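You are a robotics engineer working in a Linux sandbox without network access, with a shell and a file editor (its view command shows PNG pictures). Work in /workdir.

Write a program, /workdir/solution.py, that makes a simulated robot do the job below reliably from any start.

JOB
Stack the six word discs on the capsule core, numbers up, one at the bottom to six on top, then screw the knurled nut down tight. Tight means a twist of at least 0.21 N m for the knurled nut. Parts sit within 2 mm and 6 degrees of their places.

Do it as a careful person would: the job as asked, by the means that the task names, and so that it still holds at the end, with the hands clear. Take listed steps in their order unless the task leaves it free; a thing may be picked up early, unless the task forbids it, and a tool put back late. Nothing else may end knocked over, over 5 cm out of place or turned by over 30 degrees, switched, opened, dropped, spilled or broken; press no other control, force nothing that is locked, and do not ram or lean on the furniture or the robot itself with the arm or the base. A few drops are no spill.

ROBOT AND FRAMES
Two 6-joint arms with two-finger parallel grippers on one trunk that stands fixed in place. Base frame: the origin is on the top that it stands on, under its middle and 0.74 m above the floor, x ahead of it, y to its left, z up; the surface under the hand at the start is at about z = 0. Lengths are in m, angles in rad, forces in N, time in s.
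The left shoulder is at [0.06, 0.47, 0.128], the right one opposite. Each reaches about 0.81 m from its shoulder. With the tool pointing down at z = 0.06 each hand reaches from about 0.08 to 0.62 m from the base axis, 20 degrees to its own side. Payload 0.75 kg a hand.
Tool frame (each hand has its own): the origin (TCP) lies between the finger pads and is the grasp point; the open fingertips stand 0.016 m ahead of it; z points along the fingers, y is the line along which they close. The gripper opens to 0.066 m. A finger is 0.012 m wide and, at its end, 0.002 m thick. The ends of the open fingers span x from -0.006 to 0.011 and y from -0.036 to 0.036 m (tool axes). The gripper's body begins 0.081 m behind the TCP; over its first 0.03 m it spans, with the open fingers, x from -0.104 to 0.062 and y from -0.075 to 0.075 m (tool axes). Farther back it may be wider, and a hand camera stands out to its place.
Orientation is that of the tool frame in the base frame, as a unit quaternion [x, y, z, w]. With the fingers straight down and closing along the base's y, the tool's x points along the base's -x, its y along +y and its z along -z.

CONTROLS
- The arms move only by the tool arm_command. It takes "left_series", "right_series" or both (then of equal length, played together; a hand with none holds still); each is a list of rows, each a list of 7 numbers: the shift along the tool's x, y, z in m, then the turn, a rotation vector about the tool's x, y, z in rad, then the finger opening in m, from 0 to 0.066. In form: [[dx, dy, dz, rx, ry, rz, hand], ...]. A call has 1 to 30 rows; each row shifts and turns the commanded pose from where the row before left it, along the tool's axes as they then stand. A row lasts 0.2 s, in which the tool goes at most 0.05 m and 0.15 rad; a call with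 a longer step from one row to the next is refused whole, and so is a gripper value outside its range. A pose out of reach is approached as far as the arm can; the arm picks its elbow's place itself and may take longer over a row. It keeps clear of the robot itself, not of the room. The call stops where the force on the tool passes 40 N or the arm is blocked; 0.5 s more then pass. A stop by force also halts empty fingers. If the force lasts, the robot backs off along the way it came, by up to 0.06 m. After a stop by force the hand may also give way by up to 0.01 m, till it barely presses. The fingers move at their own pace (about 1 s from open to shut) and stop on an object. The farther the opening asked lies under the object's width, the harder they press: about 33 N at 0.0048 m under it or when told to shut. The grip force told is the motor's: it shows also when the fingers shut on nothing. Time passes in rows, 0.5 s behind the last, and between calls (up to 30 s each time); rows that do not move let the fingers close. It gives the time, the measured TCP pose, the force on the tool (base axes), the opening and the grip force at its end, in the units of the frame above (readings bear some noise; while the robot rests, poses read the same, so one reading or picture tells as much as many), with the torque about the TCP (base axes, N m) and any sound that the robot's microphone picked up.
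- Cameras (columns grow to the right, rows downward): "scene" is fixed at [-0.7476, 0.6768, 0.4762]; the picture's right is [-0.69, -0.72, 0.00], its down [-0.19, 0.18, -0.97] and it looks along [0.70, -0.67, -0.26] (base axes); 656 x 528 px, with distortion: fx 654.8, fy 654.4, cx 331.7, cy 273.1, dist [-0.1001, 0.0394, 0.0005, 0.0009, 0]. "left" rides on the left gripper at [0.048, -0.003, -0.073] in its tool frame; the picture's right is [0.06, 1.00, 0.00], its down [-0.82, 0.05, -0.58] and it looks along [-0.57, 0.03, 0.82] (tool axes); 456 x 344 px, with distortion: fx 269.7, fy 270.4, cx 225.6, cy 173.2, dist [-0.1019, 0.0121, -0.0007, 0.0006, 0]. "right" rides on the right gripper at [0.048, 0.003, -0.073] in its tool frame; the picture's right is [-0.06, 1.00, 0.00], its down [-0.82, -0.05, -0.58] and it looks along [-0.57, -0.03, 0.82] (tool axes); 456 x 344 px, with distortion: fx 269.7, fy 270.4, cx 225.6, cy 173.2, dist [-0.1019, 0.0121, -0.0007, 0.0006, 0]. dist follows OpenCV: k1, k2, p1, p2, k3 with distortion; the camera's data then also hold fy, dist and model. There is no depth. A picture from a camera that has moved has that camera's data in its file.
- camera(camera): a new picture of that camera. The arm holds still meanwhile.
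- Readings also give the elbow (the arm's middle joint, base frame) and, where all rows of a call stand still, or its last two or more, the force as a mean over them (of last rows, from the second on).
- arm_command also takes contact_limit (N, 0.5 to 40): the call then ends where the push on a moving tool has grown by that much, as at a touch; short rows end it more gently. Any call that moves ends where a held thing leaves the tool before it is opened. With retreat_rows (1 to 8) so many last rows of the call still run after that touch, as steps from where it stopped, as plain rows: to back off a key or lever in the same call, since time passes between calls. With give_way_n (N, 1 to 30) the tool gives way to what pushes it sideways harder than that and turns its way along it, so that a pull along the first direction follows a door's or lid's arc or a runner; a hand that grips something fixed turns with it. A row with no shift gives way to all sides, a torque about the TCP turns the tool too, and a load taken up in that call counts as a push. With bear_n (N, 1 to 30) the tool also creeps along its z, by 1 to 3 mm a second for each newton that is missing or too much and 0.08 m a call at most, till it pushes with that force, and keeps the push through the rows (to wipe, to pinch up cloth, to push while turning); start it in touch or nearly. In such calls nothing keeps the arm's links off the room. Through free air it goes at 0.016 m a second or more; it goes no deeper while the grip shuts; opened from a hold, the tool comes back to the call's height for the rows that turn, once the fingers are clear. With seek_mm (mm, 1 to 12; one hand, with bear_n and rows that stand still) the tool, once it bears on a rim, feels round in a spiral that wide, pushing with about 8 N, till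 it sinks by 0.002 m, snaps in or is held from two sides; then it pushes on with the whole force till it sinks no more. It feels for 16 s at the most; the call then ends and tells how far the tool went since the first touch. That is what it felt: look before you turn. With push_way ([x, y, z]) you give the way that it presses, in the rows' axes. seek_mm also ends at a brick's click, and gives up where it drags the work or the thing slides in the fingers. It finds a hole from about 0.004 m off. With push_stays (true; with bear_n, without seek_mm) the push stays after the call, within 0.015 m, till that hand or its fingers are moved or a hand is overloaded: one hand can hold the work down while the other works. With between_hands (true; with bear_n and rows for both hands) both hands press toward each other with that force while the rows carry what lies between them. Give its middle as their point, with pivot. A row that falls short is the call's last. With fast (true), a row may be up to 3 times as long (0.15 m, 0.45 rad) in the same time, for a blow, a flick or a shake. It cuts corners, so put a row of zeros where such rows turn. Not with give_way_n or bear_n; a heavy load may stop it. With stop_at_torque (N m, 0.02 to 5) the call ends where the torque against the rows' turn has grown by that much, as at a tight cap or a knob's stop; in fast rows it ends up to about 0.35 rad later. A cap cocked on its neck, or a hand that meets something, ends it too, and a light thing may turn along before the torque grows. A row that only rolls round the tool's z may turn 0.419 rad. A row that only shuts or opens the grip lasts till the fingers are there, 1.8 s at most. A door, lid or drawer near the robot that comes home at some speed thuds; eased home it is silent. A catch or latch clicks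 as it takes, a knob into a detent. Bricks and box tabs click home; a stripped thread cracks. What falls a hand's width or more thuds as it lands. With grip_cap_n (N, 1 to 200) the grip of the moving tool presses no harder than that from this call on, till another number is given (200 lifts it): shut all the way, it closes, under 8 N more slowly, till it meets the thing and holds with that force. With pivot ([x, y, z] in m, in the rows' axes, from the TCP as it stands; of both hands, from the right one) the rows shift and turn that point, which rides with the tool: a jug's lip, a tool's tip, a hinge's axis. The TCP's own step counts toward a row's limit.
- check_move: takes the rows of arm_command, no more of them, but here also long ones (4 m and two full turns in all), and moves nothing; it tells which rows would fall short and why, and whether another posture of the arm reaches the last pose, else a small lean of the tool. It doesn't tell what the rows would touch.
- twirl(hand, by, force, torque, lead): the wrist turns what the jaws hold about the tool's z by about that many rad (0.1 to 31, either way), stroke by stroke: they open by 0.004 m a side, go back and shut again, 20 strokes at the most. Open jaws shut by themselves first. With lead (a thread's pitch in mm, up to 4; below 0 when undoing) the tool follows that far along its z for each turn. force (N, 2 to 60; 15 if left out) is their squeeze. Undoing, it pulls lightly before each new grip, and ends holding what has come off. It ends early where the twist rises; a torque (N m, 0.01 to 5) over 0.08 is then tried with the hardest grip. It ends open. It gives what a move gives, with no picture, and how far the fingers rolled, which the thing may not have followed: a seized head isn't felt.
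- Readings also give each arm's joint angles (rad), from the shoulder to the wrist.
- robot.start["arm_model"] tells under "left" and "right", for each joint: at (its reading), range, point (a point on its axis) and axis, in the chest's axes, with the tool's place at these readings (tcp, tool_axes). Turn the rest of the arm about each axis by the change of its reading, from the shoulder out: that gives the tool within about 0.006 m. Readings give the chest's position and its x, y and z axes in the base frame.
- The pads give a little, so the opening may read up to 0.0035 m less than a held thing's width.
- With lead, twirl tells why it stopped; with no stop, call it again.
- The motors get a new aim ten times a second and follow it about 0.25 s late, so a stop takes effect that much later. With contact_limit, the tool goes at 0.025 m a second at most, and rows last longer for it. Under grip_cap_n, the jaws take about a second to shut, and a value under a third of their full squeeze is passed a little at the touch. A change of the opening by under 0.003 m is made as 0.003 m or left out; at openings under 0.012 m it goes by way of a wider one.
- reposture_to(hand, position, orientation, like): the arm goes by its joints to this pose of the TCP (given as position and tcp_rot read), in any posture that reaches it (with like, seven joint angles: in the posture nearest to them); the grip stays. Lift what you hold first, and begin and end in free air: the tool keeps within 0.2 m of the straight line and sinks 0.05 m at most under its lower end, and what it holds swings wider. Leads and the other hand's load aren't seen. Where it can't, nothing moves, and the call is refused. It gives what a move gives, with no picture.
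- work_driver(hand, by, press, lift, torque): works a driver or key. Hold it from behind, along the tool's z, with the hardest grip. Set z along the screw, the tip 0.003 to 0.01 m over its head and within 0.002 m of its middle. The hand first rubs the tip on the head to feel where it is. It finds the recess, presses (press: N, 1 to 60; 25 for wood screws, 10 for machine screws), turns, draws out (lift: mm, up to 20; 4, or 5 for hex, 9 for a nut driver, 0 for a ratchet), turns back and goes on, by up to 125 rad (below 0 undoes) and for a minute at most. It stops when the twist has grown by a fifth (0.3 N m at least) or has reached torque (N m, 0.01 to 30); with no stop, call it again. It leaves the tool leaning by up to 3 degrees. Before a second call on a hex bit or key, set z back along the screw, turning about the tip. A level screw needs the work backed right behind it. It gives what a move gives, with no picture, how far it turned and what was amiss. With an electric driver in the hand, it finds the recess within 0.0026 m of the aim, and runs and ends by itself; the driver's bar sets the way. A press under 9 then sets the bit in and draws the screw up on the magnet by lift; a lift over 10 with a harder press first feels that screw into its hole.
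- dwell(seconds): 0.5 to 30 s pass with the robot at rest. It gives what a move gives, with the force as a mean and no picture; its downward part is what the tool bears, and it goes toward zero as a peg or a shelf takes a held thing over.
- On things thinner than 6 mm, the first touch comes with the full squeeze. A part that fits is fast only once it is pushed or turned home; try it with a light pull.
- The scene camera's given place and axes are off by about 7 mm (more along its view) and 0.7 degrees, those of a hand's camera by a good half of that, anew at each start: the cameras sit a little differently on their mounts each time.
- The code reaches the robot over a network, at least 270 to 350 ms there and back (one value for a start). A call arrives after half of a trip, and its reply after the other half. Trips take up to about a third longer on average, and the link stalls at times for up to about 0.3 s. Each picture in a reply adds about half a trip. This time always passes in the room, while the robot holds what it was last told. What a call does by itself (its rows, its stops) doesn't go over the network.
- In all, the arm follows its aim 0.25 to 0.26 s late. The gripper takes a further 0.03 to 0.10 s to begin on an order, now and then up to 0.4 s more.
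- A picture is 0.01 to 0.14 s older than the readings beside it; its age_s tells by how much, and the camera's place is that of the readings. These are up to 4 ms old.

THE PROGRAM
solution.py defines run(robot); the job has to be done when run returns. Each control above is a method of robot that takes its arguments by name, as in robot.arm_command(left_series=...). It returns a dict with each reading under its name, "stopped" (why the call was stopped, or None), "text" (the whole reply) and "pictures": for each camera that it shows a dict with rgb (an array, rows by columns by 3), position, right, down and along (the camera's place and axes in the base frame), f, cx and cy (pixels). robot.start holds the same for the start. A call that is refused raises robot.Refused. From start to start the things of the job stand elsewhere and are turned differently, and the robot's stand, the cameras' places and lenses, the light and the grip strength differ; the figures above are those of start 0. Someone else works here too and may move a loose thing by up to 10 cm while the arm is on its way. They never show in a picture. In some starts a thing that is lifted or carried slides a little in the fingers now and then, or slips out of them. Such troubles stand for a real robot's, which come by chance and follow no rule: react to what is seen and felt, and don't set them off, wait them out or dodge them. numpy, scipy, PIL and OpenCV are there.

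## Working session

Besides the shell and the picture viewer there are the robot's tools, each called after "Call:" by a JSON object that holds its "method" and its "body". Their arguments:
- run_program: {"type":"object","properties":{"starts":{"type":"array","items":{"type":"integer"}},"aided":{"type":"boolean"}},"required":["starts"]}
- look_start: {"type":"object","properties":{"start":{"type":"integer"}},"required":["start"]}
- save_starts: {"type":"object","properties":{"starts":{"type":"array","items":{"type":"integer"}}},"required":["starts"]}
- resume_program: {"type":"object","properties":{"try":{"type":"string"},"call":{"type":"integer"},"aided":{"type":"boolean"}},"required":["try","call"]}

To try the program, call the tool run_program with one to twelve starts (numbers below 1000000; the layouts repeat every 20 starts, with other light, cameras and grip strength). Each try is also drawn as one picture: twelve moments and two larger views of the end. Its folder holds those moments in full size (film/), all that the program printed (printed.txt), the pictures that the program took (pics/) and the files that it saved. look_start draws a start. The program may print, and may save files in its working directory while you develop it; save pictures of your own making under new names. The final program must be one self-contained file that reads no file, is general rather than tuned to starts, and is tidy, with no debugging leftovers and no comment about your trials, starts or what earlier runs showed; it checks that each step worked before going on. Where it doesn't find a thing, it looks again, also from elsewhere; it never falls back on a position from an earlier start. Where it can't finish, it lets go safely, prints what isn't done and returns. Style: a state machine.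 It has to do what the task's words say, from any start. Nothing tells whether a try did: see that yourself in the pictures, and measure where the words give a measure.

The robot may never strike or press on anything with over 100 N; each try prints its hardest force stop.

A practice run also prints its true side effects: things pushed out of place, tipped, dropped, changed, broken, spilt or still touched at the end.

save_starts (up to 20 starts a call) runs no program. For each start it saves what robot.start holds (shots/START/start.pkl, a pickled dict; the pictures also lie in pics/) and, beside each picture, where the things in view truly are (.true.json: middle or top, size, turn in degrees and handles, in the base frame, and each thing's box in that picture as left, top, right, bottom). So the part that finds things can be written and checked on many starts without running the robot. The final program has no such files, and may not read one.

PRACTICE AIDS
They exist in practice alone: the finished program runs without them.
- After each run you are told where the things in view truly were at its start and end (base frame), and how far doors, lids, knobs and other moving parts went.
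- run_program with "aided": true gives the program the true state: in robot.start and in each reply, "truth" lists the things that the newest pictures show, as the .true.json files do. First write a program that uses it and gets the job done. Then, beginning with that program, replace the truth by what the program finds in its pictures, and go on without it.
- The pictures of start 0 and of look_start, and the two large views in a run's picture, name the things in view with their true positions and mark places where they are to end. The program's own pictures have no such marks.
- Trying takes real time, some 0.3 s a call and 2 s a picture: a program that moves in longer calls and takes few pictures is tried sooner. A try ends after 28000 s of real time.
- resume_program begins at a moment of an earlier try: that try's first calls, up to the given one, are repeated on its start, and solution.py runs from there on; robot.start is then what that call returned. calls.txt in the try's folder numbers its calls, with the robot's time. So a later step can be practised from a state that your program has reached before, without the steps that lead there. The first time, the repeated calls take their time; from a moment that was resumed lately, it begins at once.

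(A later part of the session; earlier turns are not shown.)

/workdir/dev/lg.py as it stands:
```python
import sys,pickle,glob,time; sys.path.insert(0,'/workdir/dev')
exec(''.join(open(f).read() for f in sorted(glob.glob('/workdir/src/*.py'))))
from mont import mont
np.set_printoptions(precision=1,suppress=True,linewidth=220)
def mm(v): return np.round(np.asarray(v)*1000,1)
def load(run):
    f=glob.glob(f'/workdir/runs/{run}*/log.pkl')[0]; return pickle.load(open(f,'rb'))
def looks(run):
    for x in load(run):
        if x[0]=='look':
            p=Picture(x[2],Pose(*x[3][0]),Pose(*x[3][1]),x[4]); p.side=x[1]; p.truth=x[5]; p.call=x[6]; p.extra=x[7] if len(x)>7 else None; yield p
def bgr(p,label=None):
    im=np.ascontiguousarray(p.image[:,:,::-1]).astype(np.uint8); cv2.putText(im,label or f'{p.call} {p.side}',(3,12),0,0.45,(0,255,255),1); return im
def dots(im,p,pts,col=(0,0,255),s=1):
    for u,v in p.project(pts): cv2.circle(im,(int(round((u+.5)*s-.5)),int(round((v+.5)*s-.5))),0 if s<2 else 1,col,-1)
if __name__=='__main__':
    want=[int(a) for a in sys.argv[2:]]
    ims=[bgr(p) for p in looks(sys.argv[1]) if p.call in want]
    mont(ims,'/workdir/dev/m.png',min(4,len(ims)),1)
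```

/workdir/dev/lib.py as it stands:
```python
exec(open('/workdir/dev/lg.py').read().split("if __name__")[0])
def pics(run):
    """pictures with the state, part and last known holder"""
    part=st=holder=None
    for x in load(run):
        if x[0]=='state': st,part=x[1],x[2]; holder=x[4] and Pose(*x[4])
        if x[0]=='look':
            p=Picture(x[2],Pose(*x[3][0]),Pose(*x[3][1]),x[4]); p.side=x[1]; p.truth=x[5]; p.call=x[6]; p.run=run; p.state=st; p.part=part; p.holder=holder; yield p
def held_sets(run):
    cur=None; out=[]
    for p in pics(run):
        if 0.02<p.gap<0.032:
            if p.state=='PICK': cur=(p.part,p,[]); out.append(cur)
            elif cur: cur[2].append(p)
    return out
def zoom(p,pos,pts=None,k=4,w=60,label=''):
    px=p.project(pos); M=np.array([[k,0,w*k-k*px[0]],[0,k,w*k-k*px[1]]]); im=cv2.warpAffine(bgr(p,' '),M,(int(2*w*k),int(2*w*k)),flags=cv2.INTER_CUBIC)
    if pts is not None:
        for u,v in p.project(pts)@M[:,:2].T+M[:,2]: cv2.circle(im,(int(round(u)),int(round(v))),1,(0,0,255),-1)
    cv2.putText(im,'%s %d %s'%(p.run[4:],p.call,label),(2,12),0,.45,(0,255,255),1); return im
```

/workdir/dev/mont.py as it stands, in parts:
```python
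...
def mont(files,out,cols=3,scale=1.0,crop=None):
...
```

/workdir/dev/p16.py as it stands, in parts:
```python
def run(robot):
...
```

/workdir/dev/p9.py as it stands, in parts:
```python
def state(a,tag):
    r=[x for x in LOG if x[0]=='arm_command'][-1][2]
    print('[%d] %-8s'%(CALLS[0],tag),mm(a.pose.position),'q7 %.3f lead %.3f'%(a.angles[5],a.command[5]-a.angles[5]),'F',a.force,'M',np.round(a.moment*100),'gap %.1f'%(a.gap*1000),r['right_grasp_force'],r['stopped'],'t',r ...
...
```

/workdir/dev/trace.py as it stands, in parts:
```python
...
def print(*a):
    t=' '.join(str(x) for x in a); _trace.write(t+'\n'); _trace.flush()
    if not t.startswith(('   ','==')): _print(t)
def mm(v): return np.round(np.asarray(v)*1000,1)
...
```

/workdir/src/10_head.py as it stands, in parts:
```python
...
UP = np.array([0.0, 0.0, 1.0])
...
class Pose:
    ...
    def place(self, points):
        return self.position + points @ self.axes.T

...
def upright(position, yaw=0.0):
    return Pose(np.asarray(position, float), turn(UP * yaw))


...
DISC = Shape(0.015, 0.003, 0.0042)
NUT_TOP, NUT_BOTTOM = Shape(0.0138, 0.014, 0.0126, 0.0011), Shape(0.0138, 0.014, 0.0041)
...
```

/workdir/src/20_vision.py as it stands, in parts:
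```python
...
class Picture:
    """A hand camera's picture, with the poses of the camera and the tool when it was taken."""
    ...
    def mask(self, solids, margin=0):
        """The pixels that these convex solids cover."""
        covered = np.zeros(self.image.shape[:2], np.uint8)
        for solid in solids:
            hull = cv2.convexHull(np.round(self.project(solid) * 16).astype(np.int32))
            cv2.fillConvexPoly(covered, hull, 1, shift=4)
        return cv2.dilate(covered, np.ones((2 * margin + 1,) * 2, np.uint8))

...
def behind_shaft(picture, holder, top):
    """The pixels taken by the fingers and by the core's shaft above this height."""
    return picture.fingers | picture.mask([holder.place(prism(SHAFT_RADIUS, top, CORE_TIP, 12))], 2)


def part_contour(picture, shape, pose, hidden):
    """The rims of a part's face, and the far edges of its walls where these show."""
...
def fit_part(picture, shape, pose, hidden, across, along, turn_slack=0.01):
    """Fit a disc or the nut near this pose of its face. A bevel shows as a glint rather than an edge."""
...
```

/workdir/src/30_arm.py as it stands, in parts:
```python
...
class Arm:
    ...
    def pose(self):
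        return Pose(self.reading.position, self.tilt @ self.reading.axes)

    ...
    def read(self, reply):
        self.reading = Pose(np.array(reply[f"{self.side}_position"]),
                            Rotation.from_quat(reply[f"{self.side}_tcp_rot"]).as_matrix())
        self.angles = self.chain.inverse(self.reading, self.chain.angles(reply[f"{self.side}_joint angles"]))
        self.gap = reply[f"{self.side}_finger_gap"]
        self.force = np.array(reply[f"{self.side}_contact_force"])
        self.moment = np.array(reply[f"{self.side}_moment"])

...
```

```bash
cd /workdir && cat > dev/y2.py <<'EOF'
exec(open('/workdir/dev/lib.py').read())
def seatpics():
    for r,c,s,im,f,ce,le,cam,tool,gap,n,h in pickle.load(open('/workdir/dev/seat.pkl','rb')):
        p=Picture(dict(rgb=im,f=f[0],fy=f[1],cx=ce[0],cy=ce[1],dist=le),Pose(*cam),Pose(*tool),gap); p.run=r; p.call=c; p.state=s
        yield p,upright(n),Pose(*h)
if __name__=='__main__':
    ims=[]; last=None
    for p,nut,holder in seatpics():
        top=0.039
        hidden=behind_shaft(p,holder,top)|p.mask([nut.place(NUT_TOP.solid)],3)
        mid=holder.place(UP*top); eye=p.camera.position
        d=fit_part(p,DISC,Pose(mid,holder.axes),hidden,0.004,0.001)
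        s=d.pose.position-eye; at=eye+s*(mid-eye)[2]/s[2]
        if p.run!=last: print(); print(p.run[4:].ljust(9),end=' ')
        last=p.run
        print('%s s%.2f v%.2f d%s'%(p.state[0],d.support,d.visible,mm(at-mid)[:2]),end=' | ')
        if p.state=='SEAT_NUT':
            print('e',mm(nut.position-mid)[:2],'ed',mm(nut.position-at)[:2],end=' || ')
            pts,*_=part_contour(p,DISC,d.pose,hidden)
            ims.append(zoom(p,mid,d.pose.place(pts),3,50))
    mont(ims[-24:],'/workdir/dev/m.png',6,1)
EOF
python dev/y2.py
```

```text
start54   C s0.89 v0.48 d[ 1.1 -0.7] | A s0.34 v0.37 d[-0.2 -0.4] | S s0.72 v0.50 d[ 1.2 -0.3] | e [0.3 2.4] ed [-0.8  2.7] || S s0.75 v0.50 d[ 1.2 -0.5] | e [-0.1  2.2] ed [-1.3  2.7] || 
start55   C s0.74 v0.49 d[-0.3  0.8] | A s0.74 v0.46 d[-0.4  0.9] | S s0.68 v0.49 d[-0.2 -4.1] | e [-0.5 -1.3] ed [-0.2  2.8] || 
start56   C s0.87 v0.51 d[-1.3 -0. ] | A s0.65 v0.44 d[-1.6 -0.5] | S s0.50 v0.42 d[-0.2 -0.2] | e [-0.8 -0.5] ed [-0.6 -0.4] || 
start57   C s0.74 v0.50 d[-0.6  0.5] | A s0.82 v0.47 d[-0.6  0.6] | S s0.80 v0.48 d[ 0.4 -1.5] | e [-0.1  0. ] ed [-0.5  1.5] || 
start59   C s0.78 v0.52 d[-0.6  0.4] | A s0.75 v0.44 d[-0.3  0.1] | S s0.81 v0.50 d[-0.5 -3.9] | e [-0.3  0.2] ed [0.2 4.2] || 
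start71   C s0.70 v0.49 d[-0.8  0.4] | A s0.71 v0.49 d[-0.8  0. ] | S s0.71 v0.47 d[-0.  -0.1] | e [-0.3 -0.4] ed [-0.3 -0.3] || 
start100  C s0.76 v0.50 d[-0.8  0.1] | A s0.69 v0.49 d[-0.9  0.2] | A s0.67 v0.49 d[-0.9  0.1] | S s0.73 v0.51 d[-0.5 -3.9] | e [-0.1 -0.2] ed [0.5 3.7] || 
start101  C s0.77 v0.50 d[-1.   0.1] | A s0.72 v0.34 d[-1.3  0.4] | A s0.71 v0.49 d[-0.8  0.3] | S s0.00 v0.00 d[0. 0.] | e [-1.1 -2. ] ed [-1.1 -2. ] || S s1.00 v0.07 d[-0.3  0.6] | e [-1.1 -0.9] ed [-0.7 -1.5] || S s1.00 v0.08 d[-0.9  0.5] | e [-0.7 -1.5] ed [ 0.2 -2. ] || S s0.91 v0.27 d[-0.9  0. ] | e [-0.3 -0. ] ed [ 0.5 -0. ] || C s0.84 v0.52 d[-1.2 -0. ] | A s0.66 v0.44 d[-1.1  0.1] | A s0.69 v0.46 d[-1.   0.1] | S s0.72 v0.45 d[-0.7 -1.5] | e [-0.5  0.2] ed [0.2 1.7] || 
start102  C s0.72 v0.51 d[-0.5 -0.3] | A s0.78 v0.49 d[-0.7  1.5] | A s0.77 v0.48 d[-0.7  1.5] | S s0.70 v0.48 d[-0.   3.5] | e [-0.5  0.4] ed [-0.4 -3.1] || 
start103  C s0.73 v0.48 d[-0.3 -0.2] | A s0.73 v0.48 d[-0.3 -0.1] | A s0.78 v0.48 d[-0.2 -0.3] | S s0.70 v0.49 d[-0.2 -0.3] | e [0.4 1.3] ed [0.6 1.6] || 
start104  C s0.75 v0.50 d[-0.5  0.2] | A s0.71 v0.50 d[-0.6  0.2] | A s0.77 v0.48 d[-0.5 -0. ] | S s0.66 v0.52 d[-0.1 -4.1] | e [ 0.1 -0.2] ed [0.2 3.9] || 
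start105  C s0.81 v0.55 d[-0.2 -0.5] | A s0.82 v0.48 d[-0.1 -0.1] | A s0.74 v0.49 d[-0.2 -0.5] | S s0.67 v0.46 d[-0.4 -1.5] | e [-0.7 -0.5] ed [-0.3  1. ] || 
start106  C s0.91 v0.48 d[-1.2 -0.1] | A s0.81 v0.49 d[-1.1 -0. ] | A s0.70 v0.48 d[-1.3 -0.5] | S s0.77 v0.47 d[ 0.1 -0.6] | e [0.7 0.1] ed [0.6 0.8] || 
start107  C s0.79 v0.50 d[0.4 0.1] | A s0.65 v0.48 d[0.4 0.2] | A s0.68 v0.48 d[0.4 0.2] | S s0.72 v0.44 d[-0.4 -1.3] | e [ 0.7 -0.1] ed [1.  1.3] || 
start108  C s0.76 v0.48 d[0.1 0.8] | A s0.70 v0.47 d[0.  0.7] | A s0.71 v0.47 d[0.1 0.9] | S s0.75 v0.50 d[-1.  -4.5] | e [0.1 0.3] ed [1.2 4.8] || 
start109  C s0.81 v0.48 d[-0.9  0.6] | A s0.71 v0.48 d[-1.   0.4] | A s0.76 v0.40 d[-0.8  0.6] | S s0.67 v0.43 d[ 0.1 -0.4] | e [-0.7 -0.4] ed [-0.8 -0.1] || 
start110  C s0.78 v0.53 d[ 0.  -0.7] | A s0.70 v0.49 d[ 0.  -0.7] | A s0.71 v0.50 d[-0.1 -0.6] | S s0.77 v0.48 d[-0.1 -0.8] | e [-0.3  0.7] ed [-0.2  1.5] || 
start111  C s0.77 v0.53 d[-0.9  0.1] | A s0.69 v0.45 d[-1.1 -0.1] | A s0.66 v0.50 d[-0.8  0. ] | S s0.71 v0.51 d[-0.2 -4.7] | e [-0.2 -0.5] ed [0.  4.2] || 
start112  C s0.79 v0.48 d[-0.8 -0. ] | A s0.87 v0.49 d[-0.7 -0.1] | A s0.86 v0.49 d[-0.7 -0.1] | S s0.73 v0.46 d[-0.  -0.1] | e [0.2 1. ] ed [0.2 1.1] || 
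start113  C s0.76 v0.52 d[-0.3  0.6] | A s0.67 v0.49 d[-0.4  0.6] | A s0.68 v0.49 d[-0.2  0.7] | S s0.70 v0.46 d[-0.1  0.3] | e [-0.2 -0. ] ed [-0.  -0.3] || 
start114  C s0.77 v0.48 d[ 1.6 -0.8] | A s0.70 v0.50 d[ 1.5 -0.6] | A s0.70 v0.49 d[ 1.5 -0.8] | S s0.59 v0.50 d[ 0.7 -1.7] | e [-0.3  0.5] ed [-1.   2.2] || 
start115  C s0.72 v0.48 d[0.4 0.7] | A s0.67 v0.48 d[0.3 0.8] | A s0.80 v0.47 d[0.1 0.7] | S s0.67 v0.48 d[ 0.5 -0. ] | e [0.5 1.2] ed [-0.   1.2] || 
start116  C s0.79 v0.49 d[-2.5  1.3] | A s0.64 v0.40 d[-2.8  1. ] | A s0.62 v0.41 d[-2.6  1.3] | S s0.86 v0.48 d[-1.7 -4.2] | e [ 1.2 -0.9] ed [2.9 3.3] || C s0.80 v0.49 d[0.  0.7] | A s0.64 v0.48 d[-0.   0.2] | A s0.71 v0.48 d[0.1 2.8] | S s0.74 v0.51 d[0.2 3.2] | e [ 1.1 -2. ] ed [ 0.8 -5.2] || S s0.79 v0.50 d[0.2 4.4] | e [0.5 1.3] ed [ 0.3 -3.1] || 
start117  C s0.85 v0.50 d[-0.8 -0.5] | A s0.83 v0.45 d[-0.8 -0.3] | A s0.92 v0.49 d[-0.7 -0.2] | S s0.63 v0.49 d[ 0.3 -3.1] | e [-0.1  0.8] ed [-0.4  3.8] || 
start118  C s0.74 v0.45 d[-0.3 -0.7] | A s0.80 v0.47 d[-0.1 -0.3] | A s0.74 v0.48 d[-0.1  0. ] | S s0.71 v0.50 d[-0.8 -4.3] | e [-0.3  0.5] ed [0.5 4.8] || 
start119  C s0.75 v0.49 d[-0.9  1. ] | A s0.67 v0.46 d[-1.1  1.1] | A s0.63 v0.45 d[-1.   1.2] | S s0.70 v0.49 d[-0.2 -1.2] | e [-0.4 -0. ] ed [-0.2  1.1] || 
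start114  C s0.76 v0.50 d[ 0.  -0.1] | A s0.69 v0.51 d[ 0.4 -0.5] | A s0.64 v0.47 d[ 0.2 -0.4] | S s0.75 v0.50 d[ 0.  -4.1] | e [0.2 0.2] ed [0.2 4.2] || 
start116  C s0.75 v0.52 d[-0.2  0.1] | A s0.66 v0.47 d[-0.2 -0.2] | A s0.68 v0.48 d[-0.2  0.1] | S s0.78 v0.49 d[-0.1  0.1] | e [0.3 1.7] ed [0.4 1.6] || 
start120  C s0.83 v0.49 d[-0.1 -0.4] | A s0.76 v0.49 d[-0.  -0.1] | A s0.75 v0.46 d[-0.1 -0.3] | S s0.67 v0.51 d[-0.5 -2.5] | e [0.5 2.2] ed [1.  4.7] || S s0.72 v0.51 d[-0.5 -2.5] | e [0.6 2.2] ed [1.1 4.7] || 
start121  C s0.74 v0.50 d[-0.2  0.2] | A s0.69 v0.51 d[-0.1  0.1] | A s0.72 v0.49 d[-0.2  0.2] | S s0.63 v0.45 d[-0.4  0.4] | e [ 0.1 -0.3] ed [ 0.5 -0.7] || 
start122  C s0.76 v0.56 d[-0.1 -0. ] | A s0.57 v0.49 d[-0.2 -0.1] | A s0.72 v0.49 d[-0.4  1.8] | S s0.68 v0.45 d[-0.4  2.2] | e [0.6 1.2] ed [ 1. -1.] || 
start123  C s0.77 v0.54 d[ 0.1 -0.2] | A s0.68 v0.50 d[ 0.2 -0.1] | A s0.71 v0.52 d[ 0.1 -0.3] | S s0.80 v0.51 d[-0.3 -4. ] | e [-0.2 -0.5] ed [0.2 3.6] || 
start124  C s0.77 v0.53 d[-0.2 -0.5] | A s0.68 v0.48 d[-0.1 -0.5] | A s0.83 v0.48 d[-0.1 -0.4] | S s0.63 v0.44 d[-0.1 -0.1] | e [-0.2 -1.1] ed [-0. -1.] || 
start125  C s0.83 v0.52 d[ 0.1 -0.1] | A s0.70 v0.47 d[0.1 0.7] | A s0.74 v0.47 d[ 0.1 -0.1] | S s0.59 v0.50 d[-1.  -2.9] | e [-0.8 -0.3] ed [0.2 2.6] || 
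start126  C s0.72 v0.45 d[ 0. -0.] | A s0.72 v0.44 d[ 0.1 -0.1] | A s0.72 v0.46 d[ 0.1 -0.1] | S s0.65 v0.43 d[ 0.1 -0.2] | e [0.4 0. ] ed [0.3 0.2] || 
start127  C s0.77 v0.47 d[-0.3 -0.2] | A s0.70 v0.51 d[-0.5 -0.1] | A s0.69 v0.50 d[-0.4 -0.1] | S s0.84 v0.51 d[-0.3 -4.1] | e [-0.2  1. ] ed [0.1 5.1] || 
start128  C s0.72 v0.46 d[-0.1  0. ] | A s0.76 v0.49 d[-0.1  0.1] | A s0.68 v0.47 d[-0.1  0.1] | S s0.78 v0.46 d[-0.   0.3] | e [1.2 2.9] ed [1.2 2.6] || S s0.78 v0.47 d[-0.   0.1] | e [0.9 2. ] ed [0.9 1.9] || S s0.75 v0.42 d[-0.1 -1.3] | e [-0.3 -0.8] ed [-0.2  0.5] || 
start129  C s0.77 v0.52 d[ 0.1 -0.4] | A s0.81 v0.50 d[-0.1 -0.5] | A s0.76 v0.51 d[ 0.  -0.5] | S s0.77 v0.50 d[-0.2 -4. ] | e [0.4 0.7] ed [0.6 4.7] || 
```

View /workdir/dev/m.png

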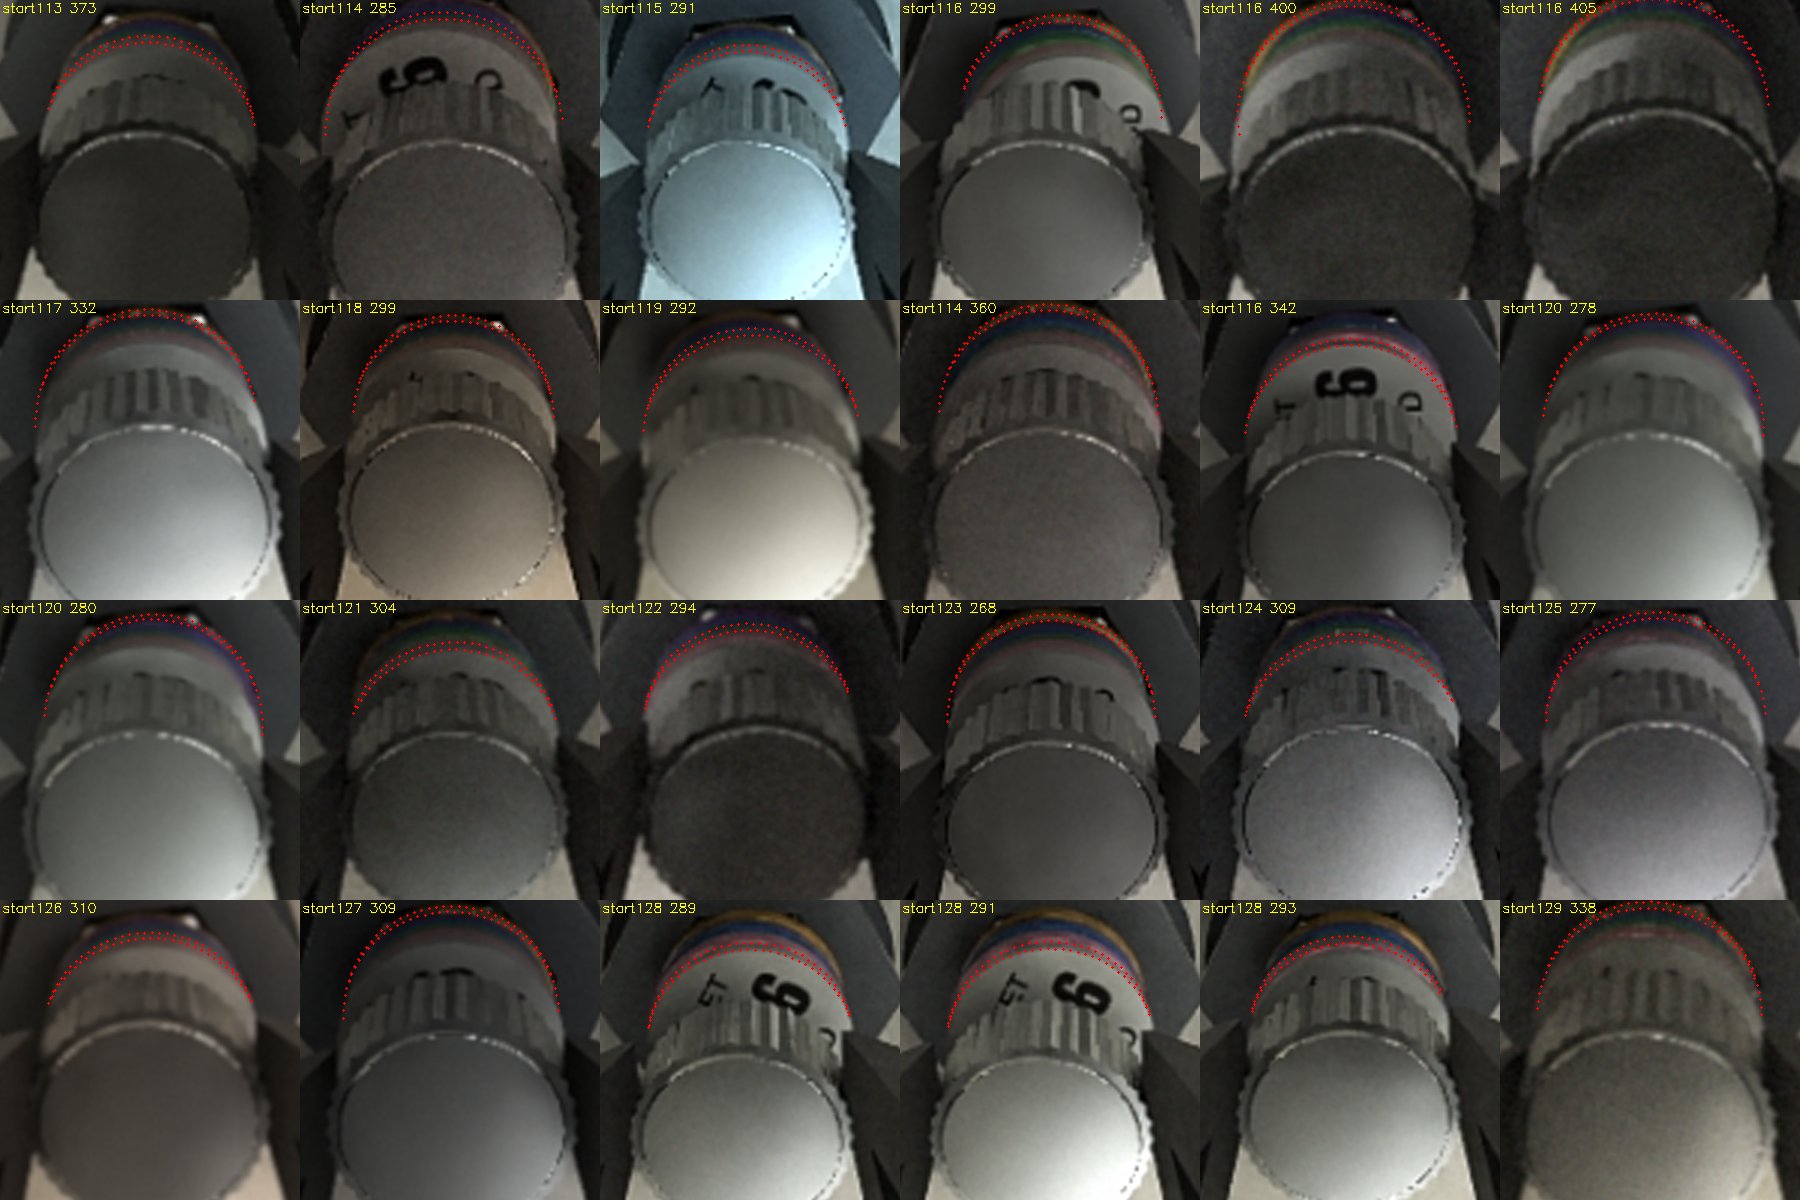

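```bash
cd /workdir && awk '/== FIND_PART part 7/{f=1} f' runs/041_start114/trace.txt | cut -c1-150 | head -75; echo; awk '/== PICK part 6/{f=1} f' runs/041_start116/trace.txt | cut -c1-150 | head -90
```

```text
== FIND_PART part 7 [273] t 355.8 cpu 21
   [274] l -> [220.  30. 200.] err [-2.3 -0.6 -1.2] [-0.  -0.3 -0.3] F [ 1.4 -0.5 -3.6] gap 65.7
   [275] note 
   [276] l -> [220. 120. 200.] err [ 0.5  0.3 -1. ] [-0.4 -0.3  0.3] F [ 1.9 -7.3  1.5] gap 65.7
   [277] note 
   [278] l -> [220. 210. 200.] err [1.2 2.2 1.4] [-0.1  0.1  0.2] F [ 3.4 -5.5  2.9] gap 65.7
   [279] note 
   [280] l -> [220. 300. 200.] err [-2.8 -2.4 -0.7] [-0.3  0.1 -0.2] F [ 3.2 -4.7  1.9] gap 65.7
   [281] note 
   [282] l -> [220. 390. 200.] err [-1.6  1.3  1.5] [-0.2  0.2 -0.2] F [ 1.2 -1.   0.5] gap 65.7
   [283] note 5[357 155  14]
   [284] l -> [220. 480. 200.] err [ 0.3  0.  -0.7] [-0.2  0.9 -0. ] F [ 3.9 -0.4  3.2] gap 65.7
   [285] note 
   [286] l -> [240. 380. 220.] err [ 1.6 -3.8  0.7] [-0.4 -0.5  0.5] F [-1.5  2.4 -3.4] gap 65.7
   [287] r -> [220. -30. 200.] err [-7.4  2.5  1.2] [-0.3 -0.8 -0.3] F [-3.5 -8.8 -4.4] gap 66.0
   [288] right mount [ 45.6   3.4 -70.3] n2
   [288] note 
   [289] r -> [ 220. -120.  200.] err [2.3 1.  1.3] [ 0.4 -0.1  0.2] F [2.7 7.6 1.9] gap 66.0
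   [290] right mount [ 45.6   3.4 -70.3] n3
   [290] note 
   [291] r -> [ 220. -210.  200.] err [-3.8  1.1  0.8] [ 0.6  0.2 -0.3] F [2.9 5.4 1.6] gap 66.0
   [292] note 7[  72 -201   30]
   [293] r -> [ 180.  -271.3  170. ] err [ 1.8 -0.4 -0.3] [-0.2  0.1  0.2] F [2.6 3.9 2.9] gap 66.0
   [294] note 
   [295] r -> [ 180.  -201.3  170. ] err [-0.2 -1.6 -1.9] [-0.7 -0.1 -0.3] F [-2.  -6.4 -1.5] gap 66.0
   [296] note 7[  68 -200   26]
   [297] r -> [ 220. -300.  200.] err [-1.4  2.5  0.2] [0.3 0.3 0. ] F [3.3 3.2 2.1] gap 66.0
   [298] note 
   [299] r -> [ 220. -390.  200.] err [-2.1 -1.2  1. ] [0.6 0.2 0.1] F [3.5 3.  2.4] gap 66.0
   [300] note 
   [301] r -> [ 220. -480.  200.] err [-0.4 -0.3 -1.5] [ 0.2  0.4 -0.2] F [2.3 0.9 2.8] gap 66.0
   [302] note 
FIND_PART, the knurled nut: it is nowhere to be seen
== RECOVER part 7 [302] t 404.8 cpu 29
   [303] grip 66 gap 66.0 force 0.0 at [ 219.4 -480.8  198.3]
   [304] r -> [ 219.4 -480.8  198.3] err [ 1.4 -0.7 -0.1] [ 0.2 -0.1  0. ] F [ 2.4 -1.7  2. ] gap 66.0
   [305] grip 66 gap 66.0 force 0.1 at [ 220.8 -481.3  198.2]
== INSPECT part 7 [305] t 410.1 cpu 29
   [306] r -> [239.5   2.8 140. ] err [-8.9  3.8  5.7] [-0.1 -1.4  0.3] F [-3.9 -9.6 -2.8] gap 66.0
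   [307] holder s0.92 v0.73 [228.7   5.7   2.7] ax [ 0.7 -1.1] tilt [-1.1 -0.7  0. ]
   [307] nut s0.97 v1.00 printed True in holder None  
   [307] plumb disc s1.00 v0.70 holder s0.93 v0.90 change [-0.4 -0.3 -0. ] tilt [-1.5 -1.  -0. ]
   [307] note 3[353 198  15]
   [307] inspected s0.56 v1.00 top [-31.2 148.3 -28.9] False
== FIND_PART part 7 [307] t 416.2 cpu 30
   [308] r -> [ 219.6 -510.   170. ] err [-1.4  1.3 -5.9] [2.4 0.3 0.1] F [-3.   2.5 -3. ] gap 66.0
   [309] note 
   [310] r -> [ 219.6 -440.   170. ] err [ 0.8 -0.2  1.7] [-0.4 -0.6 -0.3] F [-2.4 -0.9 -2.7] gap 66.0
   [311] note 
   [312] r -> [ 180.  -269.8  170. ] err [-4.1  2.9 -0.1] [ 0.1 -0.8  0.3] F [-3.  -4.5 -1.8] gap 66.0
   [313] note 
   [314] r -> [ 180.  -199.8  170. ] err [1.7 0.5 2.5] [-0.2 -0.7  0.2] F [-2.  -4.9 -2.6] gap 66.0
   [315] note 7[  73 -204   26]
   [316] r -> [220. -30. 200.] err [ 1.  -2.9 -0.5] [-0.3 -0.   0.2] F [-3.4 -9.3 -2.9] gap 66.0
   [317] note 
   [318] r -> [ 220. -120.  200.] err [2.5 2.1 1.2] [ 0.4 -0.1  0.3] F [4.1 7.7 1.7] gap 66.0
   [319] note 1?[507 -17 -14]
   [320] r -> [ 220. -210.  200.] err [-1.  -1.6  1.9] [ 0.4 -0.1  0. ] F [3.1 5.5 2.3] gap 66.0
   [321] note 7[  76 -205   27]
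   [321] arm right lean 0.00 target [  75.5 -205.1   26.9]
== PICK part 7 [321] t 443.7 cpu 34
   [322] r -> [  75.5 -203.6   75. ] err [ 1.3  2.3 -0.5] [-0.5 -0.8  0.2] F [ 0.7 -0.6  3.1] gap 48.0
   [323] note 7[  66 -199   15]
   [323] recognised [  65.6 -199.3   14.9] ax [0. 0.] overturned False
   [323] yaw 0 crowding [1, 2, 1, 1, 0, 0, 0, 0, 0, 0, 0, 0, 0, 0, 0, 0, 1, 1]
   [324] r -> [  65.6 -197.8   36.9] err [ 0.5 -0.5 -0.9] [-0.2  0.3 -0.5] F [0.9 0.6 2.7] gap 48.0
   [325] target s0.84 v1.00 [  66.7 -198.6   14.9] ax [0. 0.] tool [ 0.2 -0.7 21.1] ax [0.2 0.3]
   [326] r -> [  66.7 -197.1   19.9] err [0.4 1.8 0.4] [ 0.3 -0.  -0.2] F [0.1 2.3 3.4] gap 48.0
   [334] settle False miss [ 0.1  1.2 -0.4] F [0.  2.2 2.4]
   [335] target s0.85 v1.00 [  67.  -199.    15.8] ax [0. 0.] tool [ 3.1 -0.2  3.7] ax [-0.1 -0.3]
   [340] settle True miss [ 0.4 -0.8  0.8] F [ 0.  -2.7 -1.5]
   [341] grip 0 gap 26.5 force 32.9 at [  66.7 -198.    21.8]
   [342] held s0.88 v0.69 [1.5 0.1 4.5] ax [ 0.7 -0.4]
== CARRY part 7 [342] t 469.7 cpu 35
   [343] r -> [231.2   3.6  95. ] err [ 0.9 -0.9 -2. ] [-0.2  0.7  0.6] F [-3.7 -8.9 -2.6] gap 26.5

== PICK part 6 [226] t 310.0 cpu 18
   [227] l -> [197.9 121.   79.5] err [-5.2 -1.5  2.2] [-0.3  0.2  0.4] F [ 0.1 -0.4  3.3] gap 47.9
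   [228] note 6[194 123  21]
   [228] recognised [193.9 122.9  21.1] ax [-0.   0.2] overturned False
   [229] l -> [193.9 120.4  43.1] err [3.2 0.2 1. ] [-0.2 -0.1  0.4] F [ 0.1 -1.   2.2] gap 47.9
   [230] target s0.89 v1.00 [194.6 123.1  20.9] ax [0.2 0.5] tool [ 2.6 -2.5 23.2] ax [0.3 0.2]
   [231] l -> [194.6 120.6  30.4] err [0.4 0.5 0.2] [0.2 0.  0.1] F [0.1 0.1 1.8] gap 47.9
   [231] settle True miss [0.4 0.5 0.2] F [0.1 0.1 1.8]
   [232] target s0.94 v1.00 [194.6 123.4  21.1] ax [-0.3 -0.1] tool [ 2.2 -0.4  9.5] ax [ 0.2 -0.3]
   [232] settle True miss [ 0.4  0.2 -0. ] F [0.1 0.1 1.8]
   [233] grip 0 gap 28.8 force 26.2 at [194.3 120.8  29.9]
   [234] held s0.92 v0.78 [2.8 0.1 9. ] ax [ 0.3 -0.3]
== CARRY part 6 [234] t 322.2 cpu 19
   [235] l -> [291.3 -43.   86.4] err [ 4.7 -1.3  4.9] [-0.2 -0.3  0.3] F [ 2.7 -4.   1.2] gap 28.8
   [236] held s0.89 v0.79 [2.7 0.1 9.3] ax [-0.2 -0.2]
   [236] holder s0.86 v0.51 [290.9 -40.    0.2] ax [0. 0.]
== ALIGN part 6 [236] t 327.3 cpu 19
   [237] l -> [290.7 -41.8  75.5] err [-4.8  1.6 -7.2] [ 0.2  0.5 -0.1] F [  6.  -12.9   1.3] gap 28.8
   [237]     e [-4.9  1.6  7.8] F [  6.  -12.9   1.3]
   [238] held s0.94 v0.78 [2.8 0.1 8.9] ax [-0.8 -0.1]
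   [238] holder s0.84 v0.56 [291.2 -39.8   0.4] ax [0. 0.]
   [238]     e [-5.2  1.5  7.9] F [  6.  -12.9   1.3]
   [239]     e [-2.8 -1.6 16.8] F [-4.5  9.3 -2.1]
   [240]     e [ 0.2 -0.5 16.9] F [ 1.7 -3.   1.8]
   [241]     e [ 0.4  0.5 11. ] F [ 3.9 -8.   1.8]
   [242]     e [ 0.7 -0.1 10.7] F [ 3.  -6.5  1.2]
   [243]     e [0.5 0.5 8.7] F [ 3.  -8.2  1.2]
   [244]     e [0.6 0.3 8.6] F [ 0.5 -1.4 -0.1]
   [245]     e [ 0.7 -0.   8.5] F [-0.6 -0.6  1.3]
   [246]     e [ 0.1 -0.7  6.3] F [ 1.7 -4.6  1.5]
   [247]     e [-0.1 -1.5  5.6] F [ 2.3 -4.5  1.9]
   [248] held s0.88 v0.77 [2.8 0.1 9.1] ax [-0.5 -0.2]
   [248] holder s0.88 v0.51 [291.2 -40.    0.4] ax [0. 0.]
   [248]     e [-0.2 -1.3  5.5] F [ 2.3 -4.5  1.9]
== THREAD_DISC part 6 [248] t 340.3 cpu 19
   [248]     e [-0.2 -1.3  5.5] F [ 2.3 -4.5  1.9]
   [249]     e [-0.7  0.3 -0.3] F [ 4.5 -8.7  3.2]
   [250]     e [-0.6  0.3 -0.3] F [ 0.4 -1.2 -0.2]
   [251]     e [-0.6  0.3 -0.3] F [ 1.3 -2.2 -0.2]
   [252]     e [-0.5  0.2 -0.3] F [-3.1  6.5 -1.4]
   [253]     e [-0.1 -1.4  2.6] F [-5.8 11.5 -1.9]
   [254]     e [ 1.2 -0.1  0.5] F [ 2.6 -5.1  1.2]
   [255]     e [ 1.2  0.1 -0.2] F [ 1.9 -5.9  3. ]
   [256]     e [-0.3  1.1 -3. ] F [ 4.  -9.   0.7]
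   [257]     e [-0.4  1.1 -5.2] F [  5.5 -11.2   0.9]
   [258] held s0.78 v0.79 [3.6 0.1 7. ] ax [15.4  0.2]
   [258] holder s0.80 v0.54 [291.1 -39.9   0.4] ax [0. 0.]
   [258]     e [-0.4  1.  -3.1] F [  5.5 -11.2   0.9]
   [258] realign it catches on the core's tip
THREAD_DISC, disc 6: it catches on the core's tip
== RECOVER part 6 [258] t 350.6 cpu 19
== CARRY part 6 [258] t 350.6 cpu 19
== SET_DOWN part 6 [258] t 350.6 cpu 19
   [260] l -> [199.9 -45.4  29.3] err [-2.1  3.  -1.2] [ 0.4 -0.4 -0.1] F [-0.5  3.5  1.6] gap 28.8
   [261] l -> [199.9 -45.4  13.3] err [1.5 4.7 4.2] [ 0.7 -0.2  1.3] F [-1.5  7.  13.8] gap 28.8
   [261] settle False miss [1.5 4.7 8.2] F [-1.5  7.  13.8]
   [262] grip 66 gap 64.7 force 0.1 at [188.6 -44.   18.2]
== FIND_PART part 6 [262] t 359.3 cpu 19
   [263] l -> [240. 380. 220.] err [ -2.5   5.3 -11.1] [-0.8 -0.7 -0.8] F [ 3.2 -2.3  1.2] gap 65.8
   [264] r -> [ 200. -110.  170.] err [-6.   3.5  0.8] [-0.7 -0.8 -0.2] F [-1.1 -6.6 -1.9] gap 66.1
   [265] right mount [ 51.9   3.6 -82.5] n2
   [265] note 7[ 341 -148   22] 6[208 -31  -4]
   [266] r -> [200. -40. 170.] err [ 1.  -0.6 -2.3] [0.2 0.2 0.1] F [-2.8 -8.3 -2.3] gap 66.1
   [267] right mount [ 51.9   3.6 -82.5] n3
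   [267] note 6[207 -33  -3]
   [268] r -> [291.1 -89.9 130. ] err [ 1.3 -0.6  0. ] [ 0.1 -0.1  0.2] F [-0.2  0.1  2.5] gap 66.1
   [269] holder s0.96 v0.77 [294.2 -43.8  -1.4] ax [-0.7 -0.5] tilt [ 3.5  4.8 -0. ]
   [269] plumb disc s0.87 v0.67 holder s0.96 v0.80 change [-0.2  1.2  0. ] tilt [ 3.3  6.  -0.1]
   [269] note 
   [269] arm right lean 0.00 target [206.8 -33.3  -2.6]
== PICK part 6 [269] t 375.8 cpu 22
   [270] r -> [206.8 -30.8  79.5] err [ 0.9  0.4 -0.5] [-0.3 -0.1  0.3] F [1.1 0.9 3.1] gap 47.9
   [271] note 6[199 -38  -1]
   [271] recognised [199.3 -38.1  -1.3] ax [-0.  -0.1] overturned False
   [271] yaw 0 crowding [0, 0, 0, 0, 0, 0, 0, 0, 0, 0, 0, 0, 0, 0, 0, 0, 0, 0]
   [272] r -> [199.3 -35.6  20.7] err [-1.9 -0.1  1.3] [ 0.2 -0.3  0.3] F [ 0.  -0.8  2.5] gap 47.9
   [273] target s0.85 v1.00 [198.1 -39.8   0.3] ax [-0.2 -1.7] tool [ 4.2 -0.6 21.7] ax [ 1.6 -0. ]
   [274] r -> [198.1 -37.3  12.3] err [1.  0.1 0.9] [ 0.3 -0.1  0.4] F [-1.6 -4.7  6.1] gap 47.9
   [274] settle True miss [1.  0.1 0.9] F [-1.6 -4.7  6.1]
   [275] target s0.89 v1.00 [197.5 -40.7   0.4] ax [-0.  -1.9] tool [ 3.5  1.7 12.8] ax [ 1.6 -0. ]
   [283] settle False miss [ 1.2 -0.   0.8] F [4.5 6.5 9.2]
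   [284] grip 0 gap 28.8 force 25.9 at [189.4 -37.5  13.2]
   [285] held s0.91 v0.78 [ 3.   0.  12.9] ax [ 1.4 -0.2]
== CARRY part 6 [285] t 396.4 cpu 23
   [286] r -> [289.9 -42.8  87.9] err [  0.   -5.  -10.8] [-1.3  1.   0.3] F [-0.3  0.9  1.8] gap 28.8
   [287] held s0.76 v0.78 [ 3.4 -0.  12.2] ax [ 1.4 -1.3]
   [287] holder s0.92 v0.57 [290.6 -43.8  -2. ] ax [ 0. -0.]
== ALIGN part 6 [287] t 401.4 cpu 23
   [288] r -> [290.1 -41.   76. ] err [-0.8  0.5  0.8] [ 0.1  0.  -0. ] F [1.1 1.2 2.1] gap 28.8
   [288]     e [-0.8  0.6 15.8] F [1.1 1.2 2.1]
```

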